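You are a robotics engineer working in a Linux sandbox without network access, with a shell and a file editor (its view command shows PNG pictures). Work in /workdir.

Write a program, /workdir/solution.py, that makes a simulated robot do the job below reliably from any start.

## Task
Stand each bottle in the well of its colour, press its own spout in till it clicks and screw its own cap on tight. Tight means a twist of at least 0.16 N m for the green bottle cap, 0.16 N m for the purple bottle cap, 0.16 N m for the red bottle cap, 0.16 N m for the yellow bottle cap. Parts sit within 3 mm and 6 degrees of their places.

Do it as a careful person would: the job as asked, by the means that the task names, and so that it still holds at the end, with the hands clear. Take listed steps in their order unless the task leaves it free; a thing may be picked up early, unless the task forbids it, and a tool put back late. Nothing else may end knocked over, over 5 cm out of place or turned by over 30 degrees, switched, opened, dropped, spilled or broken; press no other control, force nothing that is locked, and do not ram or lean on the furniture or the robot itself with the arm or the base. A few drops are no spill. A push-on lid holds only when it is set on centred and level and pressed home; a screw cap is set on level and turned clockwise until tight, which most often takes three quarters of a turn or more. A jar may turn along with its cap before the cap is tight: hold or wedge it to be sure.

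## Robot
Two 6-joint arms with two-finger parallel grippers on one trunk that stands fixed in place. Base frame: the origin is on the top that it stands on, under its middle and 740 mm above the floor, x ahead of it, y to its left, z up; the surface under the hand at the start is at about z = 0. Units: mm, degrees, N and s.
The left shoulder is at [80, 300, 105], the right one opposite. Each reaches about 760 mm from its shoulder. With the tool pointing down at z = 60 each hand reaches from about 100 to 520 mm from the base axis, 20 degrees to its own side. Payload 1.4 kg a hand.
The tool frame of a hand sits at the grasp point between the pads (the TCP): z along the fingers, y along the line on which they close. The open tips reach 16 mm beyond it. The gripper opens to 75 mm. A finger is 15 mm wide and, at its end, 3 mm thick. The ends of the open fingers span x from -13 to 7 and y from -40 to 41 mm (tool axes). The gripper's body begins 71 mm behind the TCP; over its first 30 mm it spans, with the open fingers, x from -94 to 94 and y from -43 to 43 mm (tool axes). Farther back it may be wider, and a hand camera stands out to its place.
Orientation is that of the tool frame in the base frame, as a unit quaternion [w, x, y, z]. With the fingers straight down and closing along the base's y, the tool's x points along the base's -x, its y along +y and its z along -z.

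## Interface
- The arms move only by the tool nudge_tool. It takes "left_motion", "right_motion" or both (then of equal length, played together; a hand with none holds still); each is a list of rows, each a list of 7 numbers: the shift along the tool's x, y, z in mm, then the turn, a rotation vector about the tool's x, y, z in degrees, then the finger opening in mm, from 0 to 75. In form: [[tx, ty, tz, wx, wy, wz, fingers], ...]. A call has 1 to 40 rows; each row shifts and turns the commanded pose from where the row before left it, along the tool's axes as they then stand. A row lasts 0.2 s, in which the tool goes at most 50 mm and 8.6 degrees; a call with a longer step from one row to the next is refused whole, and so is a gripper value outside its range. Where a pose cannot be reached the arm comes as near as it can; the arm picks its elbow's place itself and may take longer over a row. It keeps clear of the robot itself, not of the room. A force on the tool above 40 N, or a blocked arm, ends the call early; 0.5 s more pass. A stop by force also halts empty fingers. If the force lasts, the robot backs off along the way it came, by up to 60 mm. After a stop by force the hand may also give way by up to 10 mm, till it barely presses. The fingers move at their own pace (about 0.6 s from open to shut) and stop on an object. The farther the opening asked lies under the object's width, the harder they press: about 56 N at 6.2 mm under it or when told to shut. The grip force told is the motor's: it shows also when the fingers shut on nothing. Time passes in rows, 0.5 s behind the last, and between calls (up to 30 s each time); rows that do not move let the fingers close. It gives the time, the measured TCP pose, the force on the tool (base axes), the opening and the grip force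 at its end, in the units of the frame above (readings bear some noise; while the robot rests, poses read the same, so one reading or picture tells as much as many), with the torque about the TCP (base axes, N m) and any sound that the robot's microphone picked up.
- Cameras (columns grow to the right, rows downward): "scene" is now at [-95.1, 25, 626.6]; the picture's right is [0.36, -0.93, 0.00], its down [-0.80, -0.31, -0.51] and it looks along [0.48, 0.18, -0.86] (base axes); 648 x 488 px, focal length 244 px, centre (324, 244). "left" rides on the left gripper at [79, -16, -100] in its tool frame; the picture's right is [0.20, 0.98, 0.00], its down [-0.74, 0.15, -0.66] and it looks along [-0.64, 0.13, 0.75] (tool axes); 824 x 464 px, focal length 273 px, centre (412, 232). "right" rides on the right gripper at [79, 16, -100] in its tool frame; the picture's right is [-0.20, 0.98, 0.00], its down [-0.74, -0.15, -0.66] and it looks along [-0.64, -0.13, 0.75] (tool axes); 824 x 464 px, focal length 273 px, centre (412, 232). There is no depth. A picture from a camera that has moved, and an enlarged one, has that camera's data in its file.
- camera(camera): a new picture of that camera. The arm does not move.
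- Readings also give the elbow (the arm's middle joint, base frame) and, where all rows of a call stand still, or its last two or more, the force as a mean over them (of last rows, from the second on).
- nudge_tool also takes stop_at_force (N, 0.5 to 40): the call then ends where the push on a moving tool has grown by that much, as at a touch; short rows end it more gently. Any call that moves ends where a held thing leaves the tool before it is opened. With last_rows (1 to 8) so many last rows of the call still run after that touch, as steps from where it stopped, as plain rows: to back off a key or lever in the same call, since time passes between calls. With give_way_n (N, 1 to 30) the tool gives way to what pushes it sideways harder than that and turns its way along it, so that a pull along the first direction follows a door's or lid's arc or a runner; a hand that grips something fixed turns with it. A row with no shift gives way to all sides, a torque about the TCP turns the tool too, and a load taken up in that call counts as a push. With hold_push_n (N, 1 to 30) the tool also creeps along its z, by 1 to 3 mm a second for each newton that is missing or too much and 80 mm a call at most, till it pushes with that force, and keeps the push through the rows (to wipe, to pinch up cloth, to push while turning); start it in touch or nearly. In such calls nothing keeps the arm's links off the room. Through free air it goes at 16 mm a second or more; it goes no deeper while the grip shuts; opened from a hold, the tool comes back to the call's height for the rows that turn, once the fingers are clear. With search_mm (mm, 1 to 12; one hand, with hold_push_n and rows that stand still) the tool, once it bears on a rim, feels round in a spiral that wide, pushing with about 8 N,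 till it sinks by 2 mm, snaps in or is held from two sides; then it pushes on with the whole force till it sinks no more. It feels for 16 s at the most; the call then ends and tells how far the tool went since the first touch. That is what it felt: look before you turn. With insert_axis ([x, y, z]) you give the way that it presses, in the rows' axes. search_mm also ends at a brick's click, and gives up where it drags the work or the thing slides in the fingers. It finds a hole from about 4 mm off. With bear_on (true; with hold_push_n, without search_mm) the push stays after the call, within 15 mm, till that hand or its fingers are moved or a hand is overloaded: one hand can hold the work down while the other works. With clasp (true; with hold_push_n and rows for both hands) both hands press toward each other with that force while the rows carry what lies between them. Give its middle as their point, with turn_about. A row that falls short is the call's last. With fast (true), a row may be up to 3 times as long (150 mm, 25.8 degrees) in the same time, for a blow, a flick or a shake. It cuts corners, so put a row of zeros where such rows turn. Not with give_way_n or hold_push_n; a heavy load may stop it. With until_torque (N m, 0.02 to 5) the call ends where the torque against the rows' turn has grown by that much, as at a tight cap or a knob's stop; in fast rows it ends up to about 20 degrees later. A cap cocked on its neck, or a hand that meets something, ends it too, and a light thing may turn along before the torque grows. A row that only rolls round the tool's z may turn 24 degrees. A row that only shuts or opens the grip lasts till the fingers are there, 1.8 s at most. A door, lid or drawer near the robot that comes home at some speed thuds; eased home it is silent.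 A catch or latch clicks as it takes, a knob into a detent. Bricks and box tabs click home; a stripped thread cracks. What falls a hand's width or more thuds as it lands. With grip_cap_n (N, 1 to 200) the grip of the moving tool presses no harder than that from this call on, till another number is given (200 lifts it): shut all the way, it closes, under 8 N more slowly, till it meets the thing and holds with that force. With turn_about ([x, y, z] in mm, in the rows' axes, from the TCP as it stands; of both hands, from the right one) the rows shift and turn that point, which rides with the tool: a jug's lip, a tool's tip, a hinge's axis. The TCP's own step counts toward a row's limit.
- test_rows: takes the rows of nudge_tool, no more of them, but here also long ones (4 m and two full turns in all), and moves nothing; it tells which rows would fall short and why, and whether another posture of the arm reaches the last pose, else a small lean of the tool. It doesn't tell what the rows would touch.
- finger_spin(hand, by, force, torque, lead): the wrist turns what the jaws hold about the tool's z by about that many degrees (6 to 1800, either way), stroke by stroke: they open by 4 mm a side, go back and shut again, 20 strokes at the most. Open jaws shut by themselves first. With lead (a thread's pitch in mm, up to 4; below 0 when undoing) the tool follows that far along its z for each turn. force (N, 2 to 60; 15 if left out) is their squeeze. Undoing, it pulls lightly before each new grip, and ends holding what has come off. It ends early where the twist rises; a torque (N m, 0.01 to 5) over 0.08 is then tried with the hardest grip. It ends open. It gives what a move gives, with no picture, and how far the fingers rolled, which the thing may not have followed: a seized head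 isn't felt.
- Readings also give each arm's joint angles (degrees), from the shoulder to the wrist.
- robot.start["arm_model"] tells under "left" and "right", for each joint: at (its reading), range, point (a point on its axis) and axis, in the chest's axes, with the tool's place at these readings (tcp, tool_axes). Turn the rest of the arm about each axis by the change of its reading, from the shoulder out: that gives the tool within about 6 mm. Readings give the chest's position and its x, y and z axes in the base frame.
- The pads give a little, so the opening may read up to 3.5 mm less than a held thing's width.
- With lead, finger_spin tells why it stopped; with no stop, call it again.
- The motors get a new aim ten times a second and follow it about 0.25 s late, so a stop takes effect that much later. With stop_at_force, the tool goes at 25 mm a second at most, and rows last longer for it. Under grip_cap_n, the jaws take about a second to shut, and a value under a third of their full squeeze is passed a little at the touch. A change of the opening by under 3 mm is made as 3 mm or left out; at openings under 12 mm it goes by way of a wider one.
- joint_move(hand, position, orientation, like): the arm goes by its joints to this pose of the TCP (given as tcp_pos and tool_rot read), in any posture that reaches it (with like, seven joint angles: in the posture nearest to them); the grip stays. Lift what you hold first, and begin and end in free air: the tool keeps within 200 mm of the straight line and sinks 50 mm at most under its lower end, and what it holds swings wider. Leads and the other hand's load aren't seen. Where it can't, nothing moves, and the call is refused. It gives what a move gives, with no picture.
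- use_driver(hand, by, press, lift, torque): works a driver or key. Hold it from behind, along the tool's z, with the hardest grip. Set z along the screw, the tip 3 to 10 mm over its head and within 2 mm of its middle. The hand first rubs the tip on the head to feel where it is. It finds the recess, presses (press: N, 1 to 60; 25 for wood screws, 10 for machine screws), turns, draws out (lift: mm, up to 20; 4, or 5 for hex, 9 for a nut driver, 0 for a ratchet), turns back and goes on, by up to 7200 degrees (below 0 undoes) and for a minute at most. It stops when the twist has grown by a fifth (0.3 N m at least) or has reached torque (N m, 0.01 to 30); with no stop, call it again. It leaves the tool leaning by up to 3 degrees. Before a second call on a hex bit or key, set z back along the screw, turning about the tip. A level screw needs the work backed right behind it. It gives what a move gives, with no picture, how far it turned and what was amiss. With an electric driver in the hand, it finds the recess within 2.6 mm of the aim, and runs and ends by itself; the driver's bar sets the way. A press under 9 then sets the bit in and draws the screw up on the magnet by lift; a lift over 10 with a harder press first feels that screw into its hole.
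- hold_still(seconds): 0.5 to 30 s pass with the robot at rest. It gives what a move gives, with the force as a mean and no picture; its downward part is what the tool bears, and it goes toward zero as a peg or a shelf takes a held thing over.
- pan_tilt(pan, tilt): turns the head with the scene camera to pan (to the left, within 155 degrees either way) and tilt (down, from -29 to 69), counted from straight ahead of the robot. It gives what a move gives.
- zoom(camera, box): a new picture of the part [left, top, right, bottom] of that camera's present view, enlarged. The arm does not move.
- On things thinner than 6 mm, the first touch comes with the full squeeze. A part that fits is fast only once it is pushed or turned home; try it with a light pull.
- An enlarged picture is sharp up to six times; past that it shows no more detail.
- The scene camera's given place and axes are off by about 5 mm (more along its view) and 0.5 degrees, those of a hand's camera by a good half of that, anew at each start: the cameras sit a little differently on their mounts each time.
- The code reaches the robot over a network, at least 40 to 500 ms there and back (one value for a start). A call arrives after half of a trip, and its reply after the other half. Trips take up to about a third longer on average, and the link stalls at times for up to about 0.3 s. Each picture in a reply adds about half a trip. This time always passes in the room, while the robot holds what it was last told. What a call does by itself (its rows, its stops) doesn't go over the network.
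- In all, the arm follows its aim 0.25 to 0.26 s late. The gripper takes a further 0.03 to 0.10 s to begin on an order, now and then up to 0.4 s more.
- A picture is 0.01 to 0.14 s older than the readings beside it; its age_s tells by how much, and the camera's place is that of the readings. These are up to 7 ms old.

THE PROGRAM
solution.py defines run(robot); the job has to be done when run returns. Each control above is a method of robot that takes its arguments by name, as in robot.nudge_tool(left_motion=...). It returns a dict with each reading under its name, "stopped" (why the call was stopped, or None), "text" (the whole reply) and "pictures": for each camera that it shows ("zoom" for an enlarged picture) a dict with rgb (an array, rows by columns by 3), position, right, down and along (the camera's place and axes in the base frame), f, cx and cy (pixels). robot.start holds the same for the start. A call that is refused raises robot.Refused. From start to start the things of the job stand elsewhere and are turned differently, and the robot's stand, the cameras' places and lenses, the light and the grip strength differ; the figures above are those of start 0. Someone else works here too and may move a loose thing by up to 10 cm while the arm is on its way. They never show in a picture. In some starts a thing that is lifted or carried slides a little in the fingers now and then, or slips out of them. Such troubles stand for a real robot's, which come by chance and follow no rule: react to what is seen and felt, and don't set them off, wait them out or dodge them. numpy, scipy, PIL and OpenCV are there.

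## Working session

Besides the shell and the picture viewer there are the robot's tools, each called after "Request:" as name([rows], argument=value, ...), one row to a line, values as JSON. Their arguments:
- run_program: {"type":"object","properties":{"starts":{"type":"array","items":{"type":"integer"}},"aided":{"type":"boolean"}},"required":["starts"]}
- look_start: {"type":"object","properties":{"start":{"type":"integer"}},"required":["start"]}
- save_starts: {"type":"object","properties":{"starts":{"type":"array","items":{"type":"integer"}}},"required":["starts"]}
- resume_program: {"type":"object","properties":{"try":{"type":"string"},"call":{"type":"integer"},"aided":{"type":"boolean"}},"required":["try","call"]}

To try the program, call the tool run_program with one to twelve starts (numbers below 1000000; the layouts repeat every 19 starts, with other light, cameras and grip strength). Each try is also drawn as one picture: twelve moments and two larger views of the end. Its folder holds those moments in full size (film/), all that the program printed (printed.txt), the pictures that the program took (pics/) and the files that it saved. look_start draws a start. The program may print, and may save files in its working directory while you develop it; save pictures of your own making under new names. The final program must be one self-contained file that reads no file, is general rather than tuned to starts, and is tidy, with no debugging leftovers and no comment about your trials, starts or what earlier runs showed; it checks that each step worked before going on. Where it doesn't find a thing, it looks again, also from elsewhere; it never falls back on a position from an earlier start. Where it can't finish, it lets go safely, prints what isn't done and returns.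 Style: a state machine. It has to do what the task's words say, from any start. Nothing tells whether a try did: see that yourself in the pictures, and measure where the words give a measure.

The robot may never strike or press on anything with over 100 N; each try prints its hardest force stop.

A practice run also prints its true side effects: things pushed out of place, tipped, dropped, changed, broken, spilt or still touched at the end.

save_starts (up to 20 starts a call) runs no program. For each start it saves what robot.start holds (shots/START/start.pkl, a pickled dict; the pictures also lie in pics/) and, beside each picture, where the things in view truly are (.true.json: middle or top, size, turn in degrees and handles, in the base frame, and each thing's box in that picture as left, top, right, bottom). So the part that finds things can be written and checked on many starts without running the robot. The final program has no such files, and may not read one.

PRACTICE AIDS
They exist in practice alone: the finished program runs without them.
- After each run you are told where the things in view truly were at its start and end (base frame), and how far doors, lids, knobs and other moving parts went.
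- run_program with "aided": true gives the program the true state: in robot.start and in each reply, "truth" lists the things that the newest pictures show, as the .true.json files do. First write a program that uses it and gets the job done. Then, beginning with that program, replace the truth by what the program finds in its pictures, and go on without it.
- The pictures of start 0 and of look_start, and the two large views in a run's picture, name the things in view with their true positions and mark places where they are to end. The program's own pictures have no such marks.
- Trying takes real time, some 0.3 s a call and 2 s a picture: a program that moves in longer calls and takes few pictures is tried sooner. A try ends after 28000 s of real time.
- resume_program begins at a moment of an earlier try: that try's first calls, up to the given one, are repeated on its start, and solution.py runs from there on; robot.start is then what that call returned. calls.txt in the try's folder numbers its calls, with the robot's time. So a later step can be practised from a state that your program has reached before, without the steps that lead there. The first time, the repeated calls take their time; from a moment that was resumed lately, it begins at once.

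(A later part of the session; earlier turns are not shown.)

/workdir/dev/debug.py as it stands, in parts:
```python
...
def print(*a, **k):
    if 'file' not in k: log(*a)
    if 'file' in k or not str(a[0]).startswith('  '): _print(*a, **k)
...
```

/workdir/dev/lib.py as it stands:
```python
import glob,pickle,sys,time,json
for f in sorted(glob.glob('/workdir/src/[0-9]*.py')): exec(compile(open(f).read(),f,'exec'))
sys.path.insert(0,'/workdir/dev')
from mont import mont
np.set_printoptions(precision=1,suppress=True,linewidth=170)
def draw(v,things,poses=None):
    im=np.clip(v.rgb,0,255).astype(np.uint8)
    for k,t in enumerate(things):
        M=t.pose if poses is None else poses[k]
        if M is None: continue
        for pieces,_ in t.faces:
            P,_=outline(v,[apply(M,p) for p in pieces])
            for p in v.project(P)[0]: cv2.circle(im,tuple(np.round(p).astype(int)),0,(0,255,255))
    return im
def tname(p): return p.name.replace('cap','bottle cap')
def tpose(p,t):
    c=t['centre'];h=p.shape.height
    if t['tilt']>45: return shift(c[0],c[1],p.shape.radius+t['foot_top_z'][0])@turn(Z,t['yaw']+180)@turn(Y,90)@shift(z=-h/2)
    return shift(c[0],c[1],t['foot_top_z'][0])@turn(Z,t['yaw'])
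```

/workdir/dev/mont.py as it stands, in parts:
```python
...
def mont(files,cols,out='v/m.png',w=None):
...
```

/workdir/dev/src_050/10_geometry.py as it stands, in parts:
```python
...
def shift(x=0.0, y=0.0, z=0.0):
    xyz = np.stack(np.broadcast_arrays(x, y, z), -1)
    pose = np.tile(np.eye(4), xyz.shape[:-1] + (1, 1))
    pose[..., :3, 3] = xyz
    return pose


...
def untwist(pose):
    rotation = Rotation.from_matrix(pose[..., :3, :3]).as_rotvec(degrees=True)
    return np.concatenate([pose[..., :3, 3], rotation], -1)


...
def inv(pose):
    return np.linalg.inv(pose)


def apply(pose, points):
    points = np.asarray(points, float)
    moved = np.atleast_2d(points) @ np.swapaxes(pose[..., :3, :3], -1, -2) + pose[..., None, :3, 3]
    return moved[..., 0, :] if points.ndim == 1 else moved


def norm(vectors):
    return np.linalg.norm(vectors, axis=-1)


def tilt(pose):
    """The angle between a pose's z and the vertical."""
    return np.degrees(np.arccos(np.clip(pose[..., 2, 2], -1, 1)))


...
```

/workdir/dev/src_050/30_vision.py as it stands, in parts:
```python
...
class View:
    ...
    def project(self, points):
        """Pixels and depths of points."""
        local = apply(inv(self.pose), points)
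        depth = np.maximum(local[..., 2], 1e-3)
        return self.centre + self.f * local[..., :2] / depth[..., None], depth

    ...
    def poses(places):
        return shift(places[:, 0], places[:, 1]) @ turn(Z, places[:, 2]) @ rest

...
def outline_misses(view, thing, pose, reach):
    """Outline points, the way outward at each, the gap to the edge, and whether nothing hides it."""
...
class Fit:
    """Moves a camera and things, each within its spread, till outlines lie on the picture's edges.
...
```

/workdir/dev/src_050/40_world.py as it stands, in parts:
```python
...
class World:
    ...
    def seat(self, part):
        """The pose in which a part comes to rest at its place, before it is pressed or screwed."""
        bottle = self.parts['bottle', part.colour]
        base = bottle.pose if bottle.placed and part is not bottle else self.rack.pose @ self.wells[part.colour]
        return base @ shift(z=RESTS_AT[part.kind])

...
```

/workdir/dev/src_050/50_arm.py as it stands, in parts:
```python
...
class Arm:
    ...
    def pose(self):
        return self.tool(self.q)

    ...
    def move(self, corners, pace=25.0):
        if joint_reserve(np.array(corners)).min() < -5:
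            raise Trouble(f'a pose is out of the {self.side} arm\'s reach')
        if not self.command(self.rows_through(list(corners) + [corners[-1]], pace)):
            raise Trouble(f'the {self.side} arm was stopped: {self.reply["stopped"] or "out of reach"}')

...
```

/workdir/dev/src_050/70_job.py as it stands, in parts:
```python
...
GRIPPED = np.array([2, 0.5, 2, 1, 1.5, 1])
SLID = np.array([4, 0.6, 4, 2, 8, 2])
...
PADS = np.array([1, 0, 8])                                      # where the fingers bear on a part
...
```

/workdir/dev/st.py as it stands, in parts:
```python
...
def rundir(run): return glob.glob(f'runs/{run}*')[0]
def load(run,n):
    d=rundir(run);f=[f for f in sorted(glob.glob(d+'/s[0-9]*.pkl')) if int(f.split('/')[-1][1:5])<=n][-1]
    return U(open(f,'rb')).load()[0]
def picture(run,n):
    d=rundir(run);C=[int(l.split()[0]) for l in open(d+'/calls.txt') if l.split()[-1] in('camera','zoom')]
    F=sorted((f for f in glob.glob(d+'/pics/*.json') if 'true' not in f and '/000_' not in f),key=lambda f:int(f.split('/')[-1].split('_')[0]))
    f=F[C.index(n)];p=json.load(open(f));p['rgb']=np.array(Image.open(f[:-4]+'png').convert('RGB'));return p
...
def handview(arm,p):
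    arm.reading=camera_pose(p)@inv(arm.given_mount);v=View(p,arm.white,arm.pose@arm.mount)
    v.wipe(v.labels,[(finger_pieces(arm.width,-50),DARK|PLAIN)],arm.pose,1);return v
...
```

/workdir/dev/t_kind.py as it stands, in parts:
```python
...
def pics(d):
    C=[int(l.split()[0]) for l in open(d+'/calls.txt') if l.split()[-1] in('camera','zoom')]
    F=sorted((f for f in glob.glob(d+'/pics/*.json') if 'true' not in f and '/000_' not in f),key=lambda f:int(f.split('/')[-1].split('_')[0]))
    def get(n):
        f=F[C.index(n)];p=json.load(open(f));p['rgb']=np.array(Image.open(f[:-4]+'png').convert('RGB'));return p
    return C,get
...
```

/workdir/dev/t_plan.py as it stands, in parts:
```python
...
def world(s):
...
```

View /workdir/v/m.png

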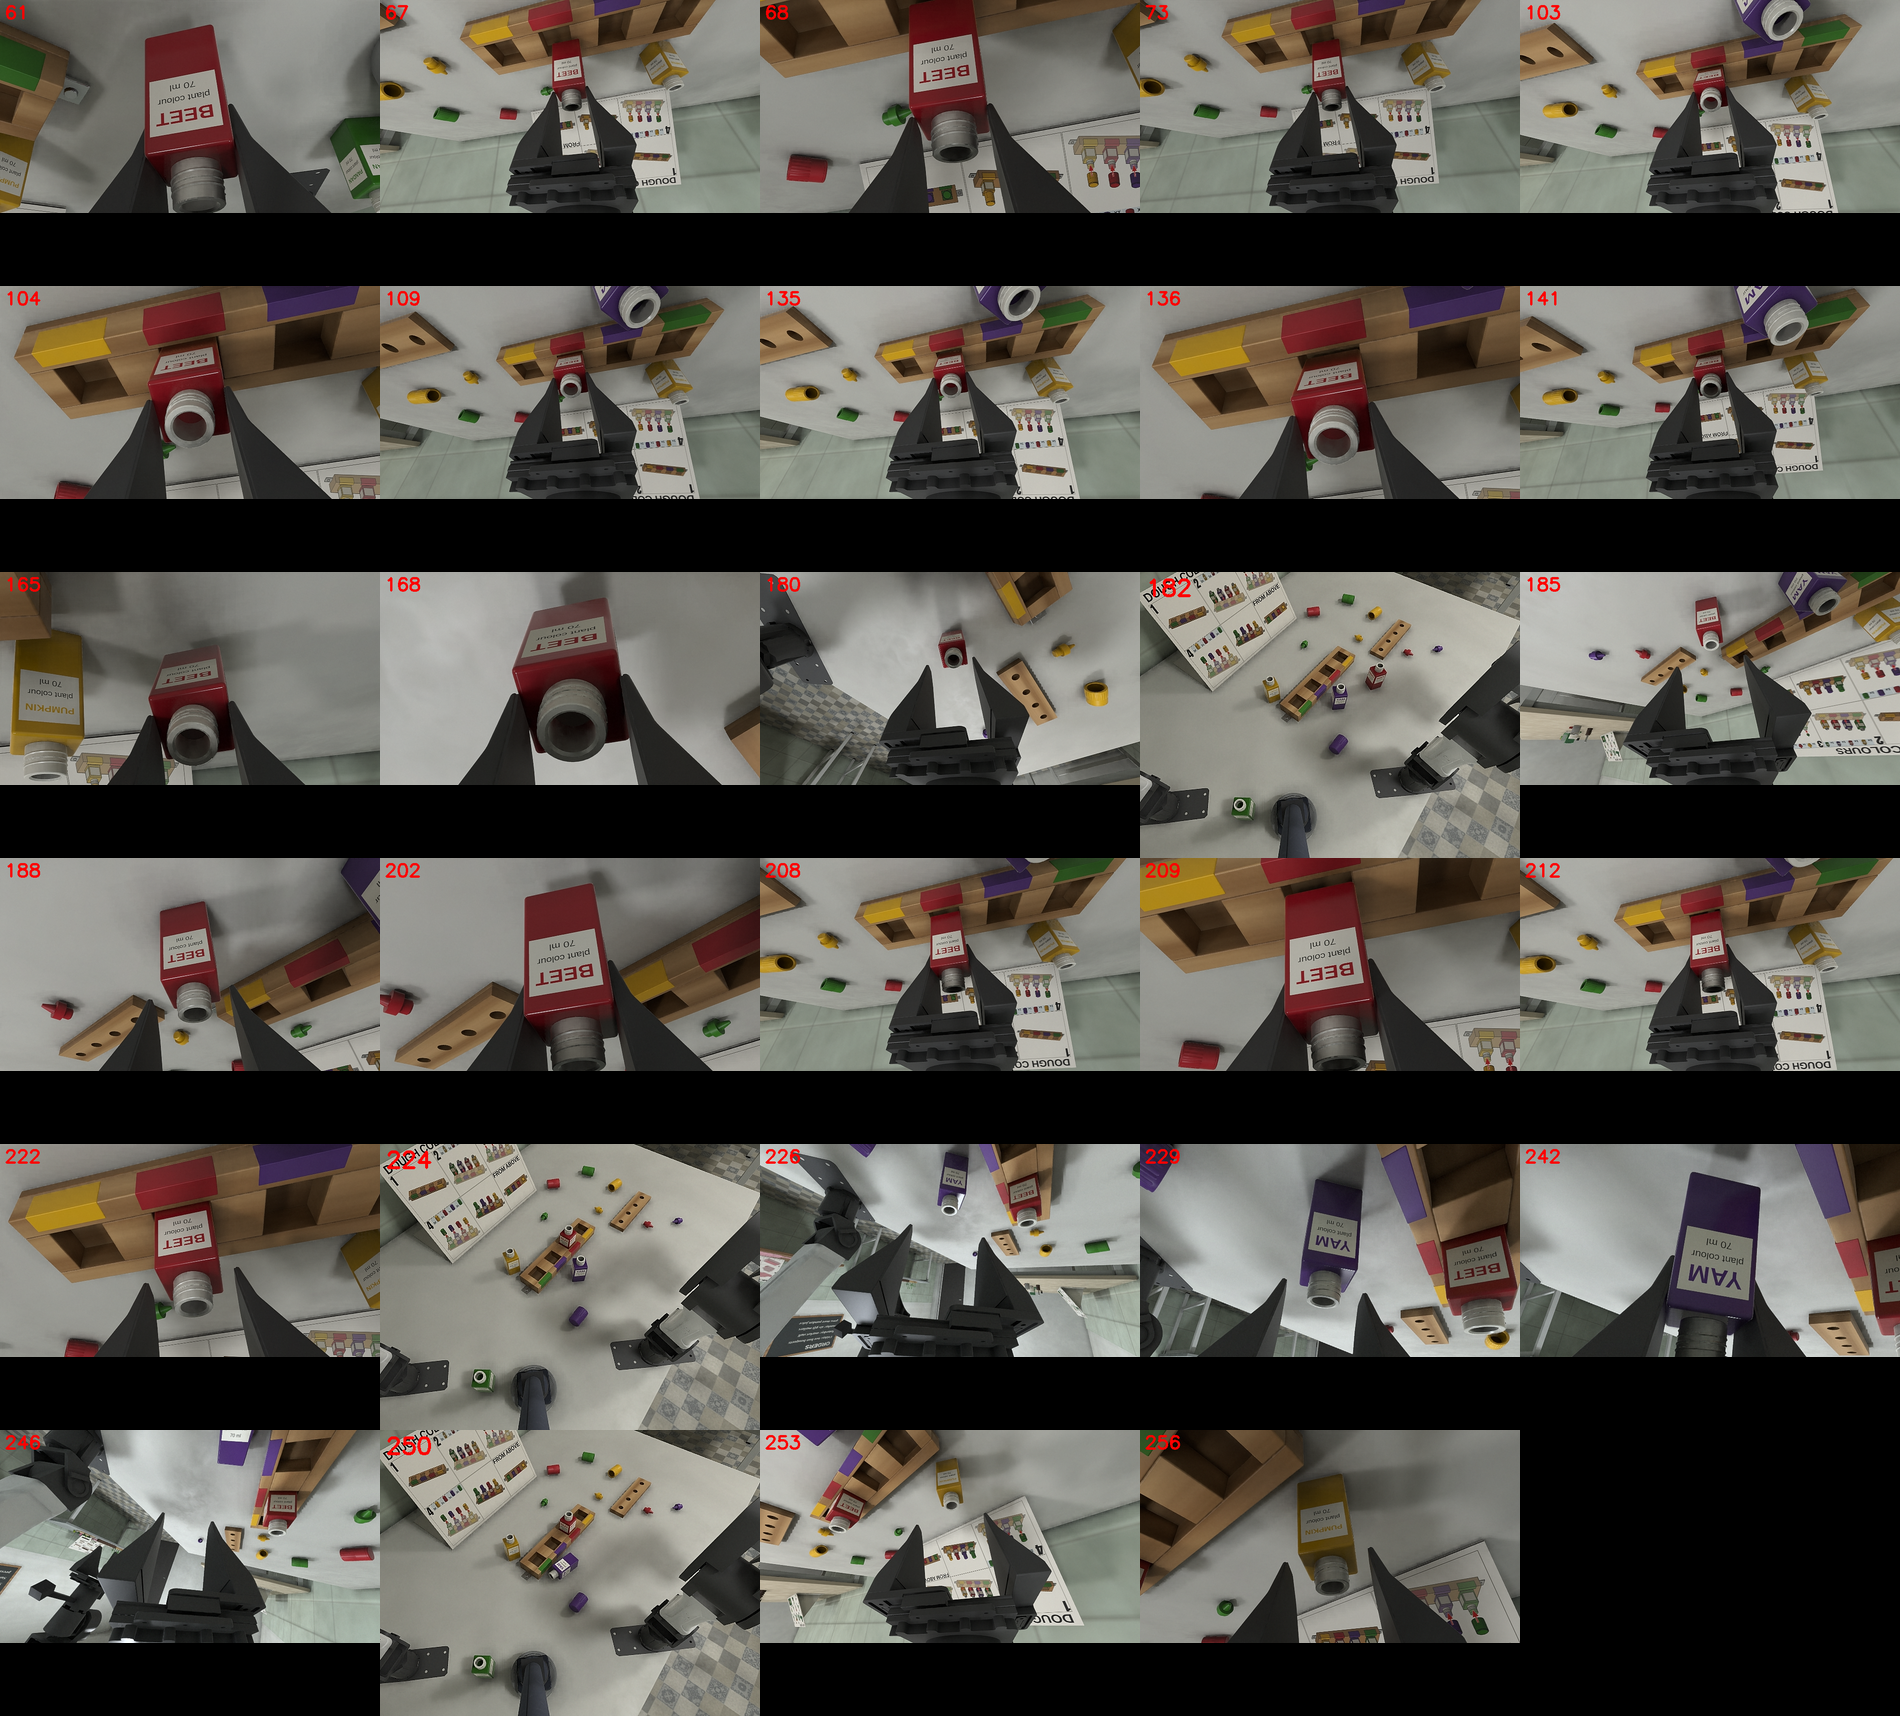

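```bash
cd /workdir && python - <<'E'
exec(open('dev/t_kind.py').read().split("def marks")[0])
d=rundir('050_start185');C,get=pics(d)
ims=[get(n)['rgb'] for n in (61,68,73,104)]
mont(ims,2,w=824)
E
sed -n 1,30p dev/t_kind.py; sed -n '55,110p' runs/050_start185/calls.txt | tr '\n' ';'
```

```text
exec(open('dev/st.py').read())
def pics(d):
    C=[int(l.split()[0]) for l in open(d+'/calls.txt') if l.split()[-1] in('camera','zoom')]
    F=sorted((f for f in glob.glob(d+'/pics/*.json') if 'true' not in f and '/000_' not in f),key=lambda f:int(f.split('/')[-1].split('_')[0]))
    def get(n):
        f=F[C.index(n)];p=json.load(open(f));p['rgb']=np.array(Image.open(f[:-4]+'png').convert('RGB'));return p
    return C,get
def marks(w,v,only=None):
    labels=v.labels.copy();v.wipe(labels,w.rack.faces,w.rack.pose,2);un=labels.copy();v.wipe(un,w.leaflet.faces,w.leaflet.pose,3);out=[]
    for c in only or COLOURS:
        for px in blobs(v,un,COLOURS[c],80):
            at=v.cast(px,20).mean(0)
            if not (np.abs(apply(inv(w.rack.pose),at)[:2])<TABLE).all(): continue
            m=[w.search(v,labels,Thing(k,c),px)[0] for k in('bottle','cap','spout')]
            if max(m)>0.9: out.append((c[0],at[:2].round(),np.round(m,2)))
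    return out
if __name__=='__main__' and sys.argv[0].endswith('t_kind.py'):
  np.set_printoptions(precision=2)
  for d in sorted(glob.glob(f'runs/{sys.argv[1]}*')):
    C,get=pics(d);job=load(d[5:],12);job.head_mount=np.eye(4)
    v=job.scene_view(stitch([get(n) for n in C[:9]]))
    print(d[5:],' '.join(f'{c}{m}' for c,at,m in marks(job.world,v) if np.sort(m)[1]>0.9 or max(m)<1.3),flush=True)
55 146.7 s nudge_tool;56 148.0 s nudge_tool;57 149.3 s nudge_tool;58 150.6 s nudge_tool;59 152.3 s nudge_tool;60 154.4 s nudge_tool;61 154.8 s zoom;62 162.1 s nudge_tool;63 163.4 s nudge_tool;64 164.7 s nudge_tool;65 166.0 s nudge_tool;66 167.3 s nudge_tool;67 167.7 s camera;68 168.4 s zoom;69 170.3 s nudge_tool;70 171.6 s nudge_tool;71 173.0 s nudge_tool;72 174.3 s nudge_tool;73 174.7 s camera;74 176.3 s nudge_tool;75 177.6 s nudge_tool;76 178.9 s nudge_tool;77 180.3 s nudge_tool;78 181.6 s nudge_tool;79 183.7 s nudge_tool;80 190.8 s nudge_tool;81 192.6 s nudge_tool;82 199.7 s nudge_tool;83 201.8 s nudge_tool;84 208.9 s nudge_tool;85 210.3 s nudge_tool;86 211.6 s nudge_tool;87 212.9 s nudge_tool;88 214.2 s nudge_tool;89 215.6 s nudge_tool;90 216.9 s nudge_tool;91 224.0 s nudge_tool;92 225.3 s nudge_tool;93 226.6 s nudge_tool;94 227.9 s nudge_tool;95 229.3 s nudge_tool;96 230.6 s nudge_tool;97 231.9 s nudge_tool;98 239.0 s nudge_tool;99 240.3 s nudge_tool;100 241.7 s nudge_tool;101 242.9 s nudge_tool;102 244.3 s nudge_tool;103 244.7 s camera;104 245.4 s zoom;105 247.4 s nudge_tool;106 248.7 s nudge_tool;107 250.1 s nudge_tool;108 251.3 s nudge_tool;109 251.8 s camera;110 253.5 s nudge_tool;
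```

View /workdir/v/m.png

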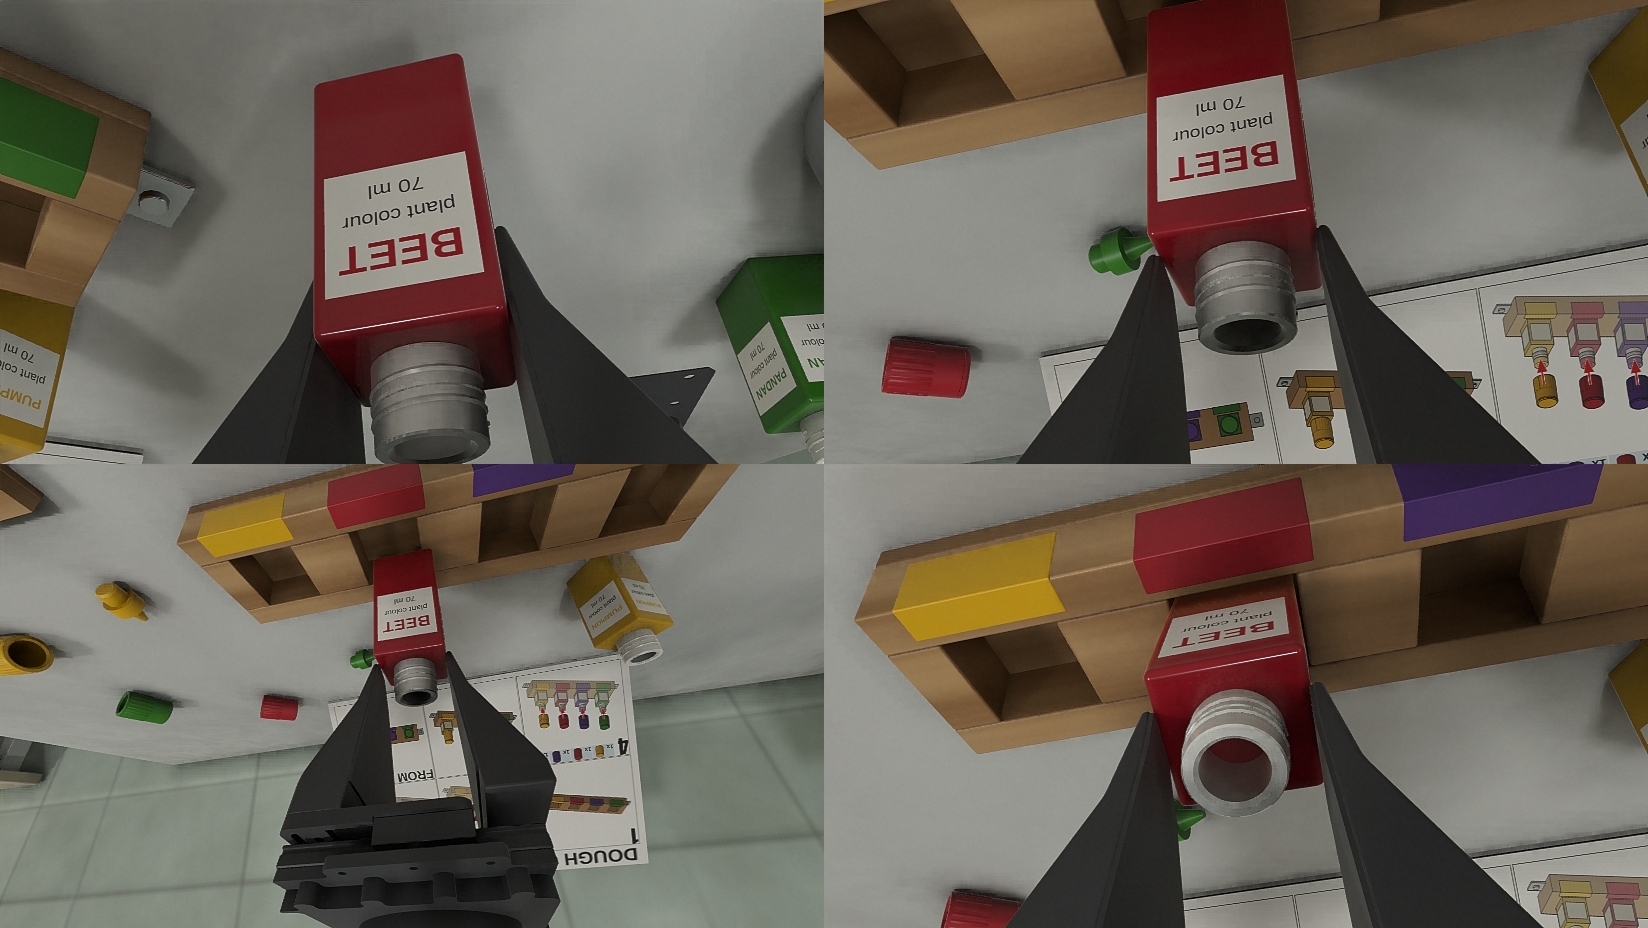

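```bash
cd /workdir && cat dev/st.py; ls runs/051_start185/*.pkl | head -14; sed -n 1,40p dev/t_feel3.py
```

```text
exec(open('dev/lib.py').read())
from PIL import Image
class Rob:
    start=None
class U(pickle.Unpickler):
    def persistent_load(s,i): return Rob() if i=='R' else globals()[i[1]]
def rundir(run): return glob.glob(f'runs/{run}*')[0]
def load(run,n):
    d=rundir(run);f=[f for f in sorted(glob.glob(d+'/s[0-9]*.pkl')) if int(f.split('/')[-1][1:5])<=n][-1]
    return U(open(f,'rb')).load()[0]
def picture(run,n):
    d=rundir(run);C=[int(l.split()[0]) for l in open(d+'/calls.txt') if l.split()[-1] in('camera','zoom')]
    F=sorted((f for f in glob.glob(d+'/pics/*.json') if 'true' not in f and '/000_' not in f),key=lambda f:int(f.split('/')[-1].split('_')[0]))
    f=F[C.index(n)];p=json.load(open(f));p['rgb']=np.array(Image.open(f[:-4]+'png').convert('RGB'));return p
def trace(run): return pickle.load(open(rundir(run)+'/trace.pkl','rb'))
def handview(arm,p):
    arm.reading=camera_pose(p)@inv(arm.given_mount);v=View(p,arm.white,arm.pose@arm.mount)
    v.wipe(v.labels,[(finger_pieces(arm.width,-50),DARK|PLAIN)],arm.pose,1);return v
def who(sp,q,op):
    arm=sp.arm;fr=arm.frames(q[None]);hand=hand_spheres(arm.sign,op)
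    if sp.load is not None:
        p=skin(sp.load.shape);hand=np.vstack([hand,np.column_stack([apply(sp.load.held,p[:,:3]),p[:,3]])])
    sph=(*LINK_SPHERES,hand);C=np.concatenate([apply(f,g[:,:3]) for f,g in zip(fr,sph)],1);R=np.vstack(sph)[:,3]
    S=sp.solids
    for s in S:
        sp.solids=[s];d=sp.distances(C,R)[0]
        if d.min()<12: print('    solid',s[0][:3,3],np.array(s[1]),'gap',d.min().round(1),'sphere',np.vstack(sph)[d.argmin()])
    sp.solids=S;print('   q',q,'clear',np.ravel(sp.clearances(q[None],op)),'gaps',sp.gaps(q[None],op))
runs/051_start185/s0000_fold.pkl
runs/051_start185/s0002_survey.pkl
runs/051_start185/s0011_choose.pkl
runs/051_start185/s0012_calibrate.pkl
runs/051_start185/s0025_choose.pkl
runs/051_start185/s0028_calibrate.pkl
runs/051_start185/s0041_choose.pkl
runs/051_start185/s0043_approach.pkl
runs/051_start185/s0048_grasp.pkl
runs/051_start185/s0061_carry.pkl
runs/051_start185/s0062_fit.pkl
runs/051_start185/s0083_choose.pkl
runs/051_start185/s0085_approach.pkl
runs/051_start185/s0090_grasp.pkl
exec(open('dev/st.py').read())
run='037_start125'
j=load(run,185);a=j.move.arm;p=j.move.part;h0=p.held.copy()
j2=load(run,281);h1=j2.move.part.held
print(untwist(inv(h0)@h1))
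pic=picture(run,191);v=handview(a,pic);v.pose=a.mount
ims=[]
for H in (h0,h1):
    f=Fit(v,[(p,H,SLID)],reaches=(5,3,2,1,.6));print(f.agreement,probe_shares(v,v.labels,p,f.poses[0]))
    im=np.clip(v.rgb,0,255).astype(np.uint8);im[v.labels==p.bits]=(90,0,160)
    pts,ways,gap,ins=outline_misses(v,p,f.poses[0],.6)
    for q,g in zip(v.project(pts)[0],gap): cv2.circle(im,tuple(np.round(q).astype(int)),1,(0,255,0) if abs(g)<.7 else (255,0,0))
    ims.append(im)
Image.fromarray(np.hstack(ims)).save('v/m.png')
```

```bash
cd /workdir && cat > dev/t_f185.py <<'E'
exec(open('dev/st.py').read())
j=load('051_start185',61);a=j.move.arm;p=j.move.part;print(p.name,a.side,untwist(p.held))
def hv(n):
    v=handview(a,picture('050_start185',n));v.pose=a.mount;return v
f=Fit(hv(61),[(p,p.held,GRIPPED)],reaches=(2,1.5,1,.6));print(f.agreement,untwist(inv(p.held)@f.poses[0]));h=f.poses[0]
ims=[]
for n in (67,68):
  v=hv(n)
  for al in (0,-7,7,-14,-21):
    f=Fit(v,[(p,h@shift(z=al),SLID)],reaches=(5,3,2,1,.6));print(n,al,np.round(f.agreement,2),untwist(inv(h)@f.poses[0]).round(1),norm(apply(f.poses[0]@inv(h),PADS)-PADS).round(1))
    if al in(-7,-14):
        im=np.clip(v.rgb,0,255).astype(np.uint8)
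        pts,ways,gap,ins=outline_misses(v,p,f.poses[0],.6)
        for q,g in zip(v.project(pts)[0],gap): cv2.circle(im,tuple(np.round(q).astype(int)),1,(0,255,0) if abs(g)<.7 else (0,0,255))
        ims.append(im)
mont(ims,2,w=824)
E
python dev/t_f185.py; cat dev/t_slips.py
```

```text
red bottle right [  17.7   -0.3   53.9   -0.1 -159.9   -0.3]
[np.float64(0.596210288904487)] [ 0.1 -0.2  0.4 -0.1 -0.1  0.1]
67 0 [0.4] [ 2.8  1.3 -2.5  1.2  3.4 -0.5] 6.2
67 -7 [0.5] [ 3.1  1.2 -7.1  1.1  2.8 -0.8] 9.0
67 7 [0.4] [ 3.2  1.1  5.2  1.1  3.  -0.3] 7.7
67 -14 [0.5] [  1.6   1.4 -15.2   1.2   4.4  -1. ] 16.3
67 -21 [0.7] [  0.7   1.7 -28.    1.3   4.5  -1. ] 28.5
68 0 [0.5] [ 2.8  1.2 -2.2  0.9  1.5 -0.9] 4.7
68 -7 [0.6] [ 2.8  1.2 -7.8  0.9  1.5 -1.1] 8.8
68 7 [0.4] [ 2.9  1.2  4.7  1.   1.6 -0.7] 6.3
68 -14 [0.6] [  2.3   1.3 -15.3   1.    2.1  -1.3] 15.9
68 -21 [0.8] [  1.6   1.9 -29.2   1.    1.9   0.1] 29.5
exec(open('dev/st.py').read())
import re
for d in sorted(glob.glob('runs/0[234]*')):
    try: L=open(d+'/log.txt').read();T=pickle.load(open(d+'/trace.pkl','rb'))
    except Exception: continue
    for n,h,kw,r in T:
        if r['stopped'] and 'left the tool' in r['stopped']:
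            pre=[l for l in L.splitlines() if '== grasp' in l and int(l[1:l.index(']')])<=n]
            if not pre: continue
            g=pre[-1].split();name=' '.join(g[3:5]);after=[l for l in L.splitlines() if l.startswith('[') and ('found '+name in l) and int(l[1:l.index(']')])>n]
            st=[l for l in L.splitlines() if '==' in l and int(l[1:l.index(']')])<n][-1].split()[2]
            at=np.array(r[h+'_tcp_pos']);f=np.array([float(x) for x in re.search(r'\[([-\d. ]+)\] tilt',after[0])[1].split()]) if after else None
            print(d[5:],n,st,name,r['stopped'].split('(')[0][11:],len(kw[h+'_motion']),'hand',at.round(),'found',None if f is None else (f.round(),round(norm((f-at)[:2]))),[x for x in g if x[0]=='w'])
```

View /workdir/v/m.png

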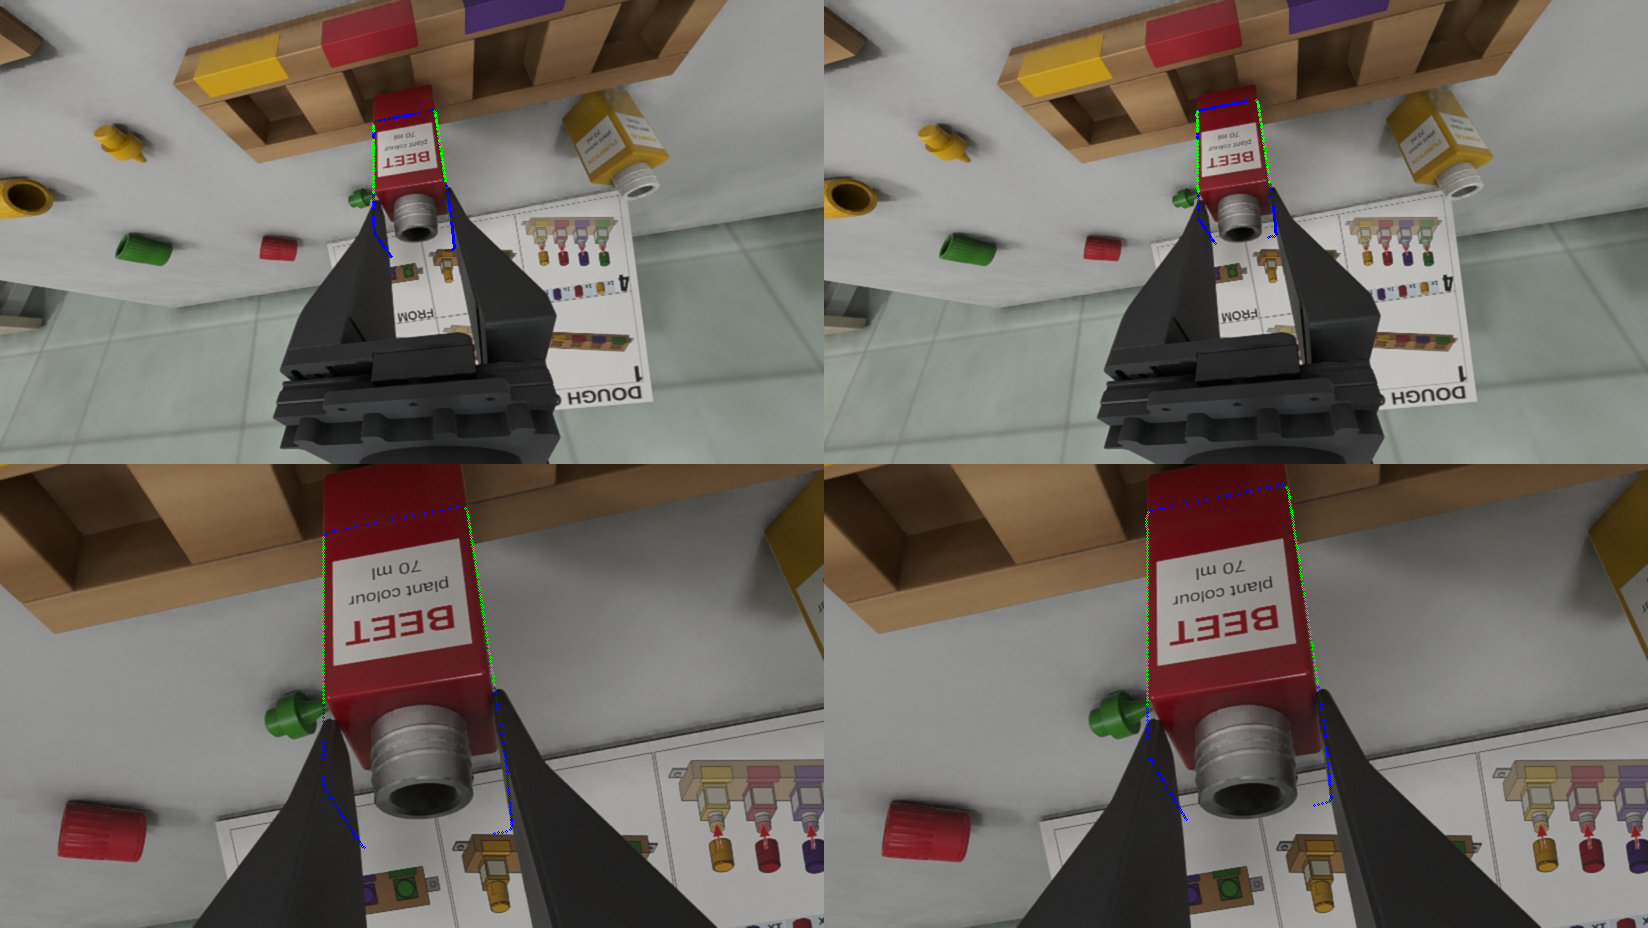

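```bash
cd /workdir && cat > /tmp/a.py <<'E'
exec(open('dev/st.py').read())
j=load('051_start185',61);a=j.move.arm;p=j.move.part
print(j.world.seat(p)[:3,3])
for n in (67,68,73,103,104,109,135,136,141,165,168,208,212):
    handview(a,picture('050_start185',n));print(n,(inv(j.world.seat(p))@a.pose)[:3,3].round(1),(tilt(a.pose)-90).round(1),a.q.round(0))
E
python /tmp/a.py
```

```text
[ 406.3 -145.9    8. ]
67 [  4.8  -6.6 106.6] 65.8 [ 26.  11.   5.  49.   8. -21.]
68 [  4.5  -6.7 106.5] 65.8 [ 26.  11.   5.  48.   8. -21.]
73 [  2.9  -6.  105.5] 65.0 [ 25.  10.   6.  47.   8. -21.]
103 [ 0.6 27.  91.4] 74.0 [ 25.  11.   7.  54.   4. -22.]
104 [ 0.6 27.  91.4] 74.0 [ 25.  11.   7.  54.   4. -22.]
109 [ 2.2 27.6 91.1] 73.1 [ 26.  10.   9.  52.   3. -21.]
135 [ 2.7 22.7 94.2] 73.4 [ 26.  11.   6.  53.   3. -20.]
136 [ 2.7 22.7 94.2] 73.4 [ 26.  11.   6.  53.   3. -20.]
141 [ 0.8 34.6 85.5] 62.5 [ 22.   1.  22.  39.   9. -22.]
165 [241.5 -32.1  83.1] 57.1 [63.  9. 15. 29. -2.  1.]
168 [-68.5 134.3  99.2] 81.3 [-8.  9. 10. 71.  6. 63.]
208 [ 0.1  1.9 87. ] 70.2 [ 26.  13.   6.  49.   6. -21.]
212 [ 0.4  1.8 82.8] 70.3 [ 26.  13.   7.  48.   5. -21.]
```

```bash
cd /workdir && python - <<'E'
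exec(open('dev/t_kind.py').read().split("def marks")[0])
d=rundir('050_start172');C,get=pics(d)
out=[]
for n in C:
    if 200<n<800:
        im=get(n)['rgb'];h=cv2.cvtColor(im,cv2.COLOR_RGB2HSV)
        out.append(n)
print(out)
ims=[]
for n in out[::1]:
    im=get(n)['rgb'].copy();im=cv2.resize(im,(824,464));cv2.putText(im,str(n),(10,70),0,2.5,(255,0,0),6);ims.append(im)
mont(ims,12,w=160)
E
```

```text
[207, 209, 212, 215, 234, 240, 241, 244, 257, 259, 262, 265, 275, 280, 281, 285, 297, 302, 303, 321, 323, 327, 330, 349, 355, 356, 358, 366, 369, 370, 383, 385, 388, 391, 403, 407, 408, 413, 426, 429, 430, 447, 449, 452, 455, 466, 468, 471, 479, 482, 485, 488, 504, 506, 509, 512, 526, 530, 531, 534, 557, 558, 562, 588, 589, 594, 620, 631, 633, 636, 639, 655, 660, 661, 663, 676, 681, 682, 694, 696, 699, 702, 715, 719, 720, 725, 737, 739, 740, 799]
```

View /workdir/v/m.png

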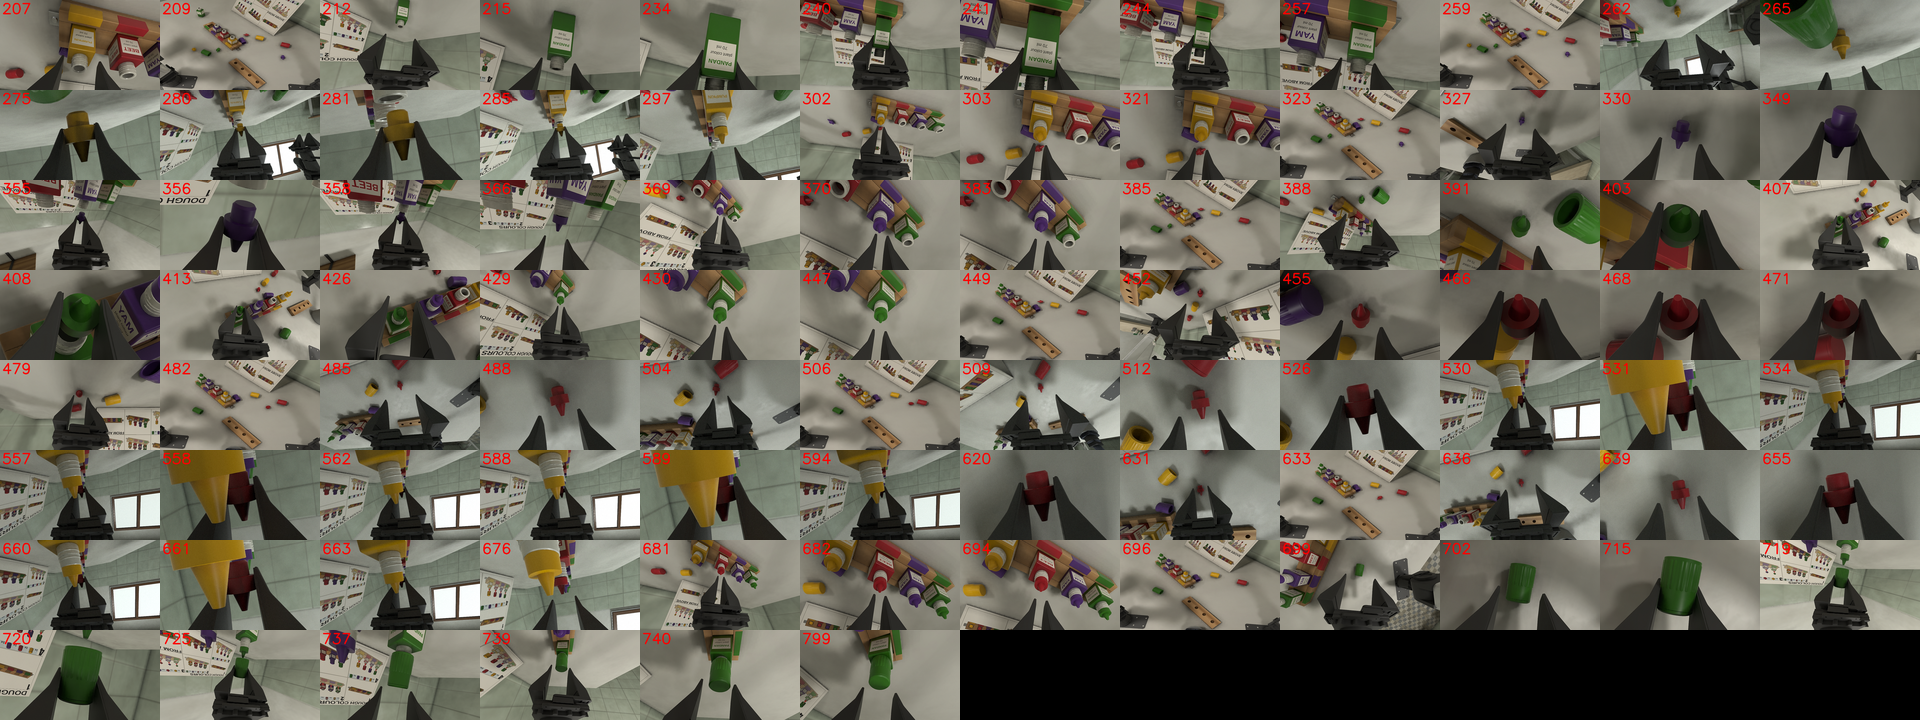

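```bash
cd /workdir && python - <<'E'
exec(open('dev/t_kind.py').read().split("def marks")[0])
d=rundir('050_start172');C,get=pics(d)
ims=[]
for n in (455,466,468,471,479,485,488,504,512):
    im=get(n)['rgb'].copy();cv2.putText(im,str(n),(10,50),0,1.5,(255,0,0),3);ims.append(im)
mont(ims,3,w=600)
j=load('051_start172',400);a=j.arms[1]
for n in (455,466,468,471,479,485,488,504,512):
  p=get(n)
  for a in j.arms:
    handview(a,p)
    if np.abs(a.q[0])<100: print(n,a.side,a.pose[:3,3].round(1),(tilt(a.pose)-90).round(),a.q.round())
E
sed -n '456,505p' runs/050_start172/calls.txt | awk '{printf "%s %s %s; ",$1,$2,substr($4,1,1)}'
```

```text
455 left [433.4  27.9  50.3] 70.0 [-35.  44. -30.  68. -17.  61.]
455 right [411.1  -3.2  37.2] 67.0 [ 40.  70. -76. 111. -12. 116.]
466 left [430.8  26.6  48.3] 70.0 [-36.  44. -30.  69. -17.  61.]
466 right [410.3  -2.8  36.3] 67.0 [ 40.  70. -76. 111. -11. 116.]
468 left [ 291.5 -109.2   44.9] 70.0 [-61.  39. -20.  51.   6. -19.]
468 right [ 293.1 -123.8   45.1] 68.0 [ 42.  11.  20.  58. -21.  60.]
471 left [ 294.5 -111.7   47.2] 69.0 [-62.  40. -21.  51.   6.  -7.]
471 right [ 295.5 -125.8   47.1] 67.0 [ 41.   9.  22.  58. -21.  71.]
479 left [ 293.3 -110.    52.9] 70.0 [-62.  40. -23.  54.   6.  -7.]
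479 right [ 294.4 -123.9   52.6] 68.0 [ 41.   8.  21.  59. -21.  72.]
485 left [ 297.7 -117.6  113. ] 83.0 [ -61.   35.  -28.   77.    5. -170.]
485 right [ 304.7 -128.8  112.2] 82.0 [ 48.   3.  15.  68.  -7. -86.]
488 left [ 307.3 -124.    55.7] 81.0 [ -61.   36.  -15.   62.    6. -176.]
488 right [ 313.5 -136.2   54.8] 80.0 [ 47.   5.  27.  54.  -9. -92.]
504 left [ 313.8 -131.5   54.8] 82.0 [ -61.   39.  -22.   66.    6. -177.]
504 right [ 319.2 -143.3   53.7] 82.0 [ 44.   4.  28.  54.  -7. -96.]
512 left [ 334.6 -134.9   59.8] 83.0 [ -56.   44.  -30.   69.    3. -154.]
512 right [ 339.3 -146.5   59.2] 81.0 [ 41.  11.  18.  58.  -7. -81.]
456 887.0 n; 457 888.3 n; 458 889.8 n; 459 891.1 n; 460 892.4 n; 461 893.9 n; 462 895.2 n; 463 896.5 n; 464 898.2 n; 465 900.3 n; 466 900.6 z; 467 909.9 n; 468 910.3 z; 469 912.8 n; 470 916.6 n; 471 917.0 z; 472 918.9 n; 473 920.2 n; 474 921.5 n; 475 922.8 n; 476 924.0 n; 477 925.7 n; 478 927.8 n; 479 928.2 c; 480 937.6 n; 481 938.7 n; 482 939.1 z; 483 941.2 n; 484 947.7 n; 485 948.0 c; 486 950.2 n; 487 952.1 n; 488 952.5 z; 489 954.2 n; 490 955.6 n; 491 956.9 n; 492 958.2 n; 493 959.5 n; 494 961.0 n; 495 962.3 n; 496 963.6 n; 497 964.9 n; 498 966.2 n; 499 967.5 n; 500 968.8 n; 501 970.5 n; 502 972.1 n; 503 974.2 n; 504 974.6 c; 505 982.1 n; 
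```

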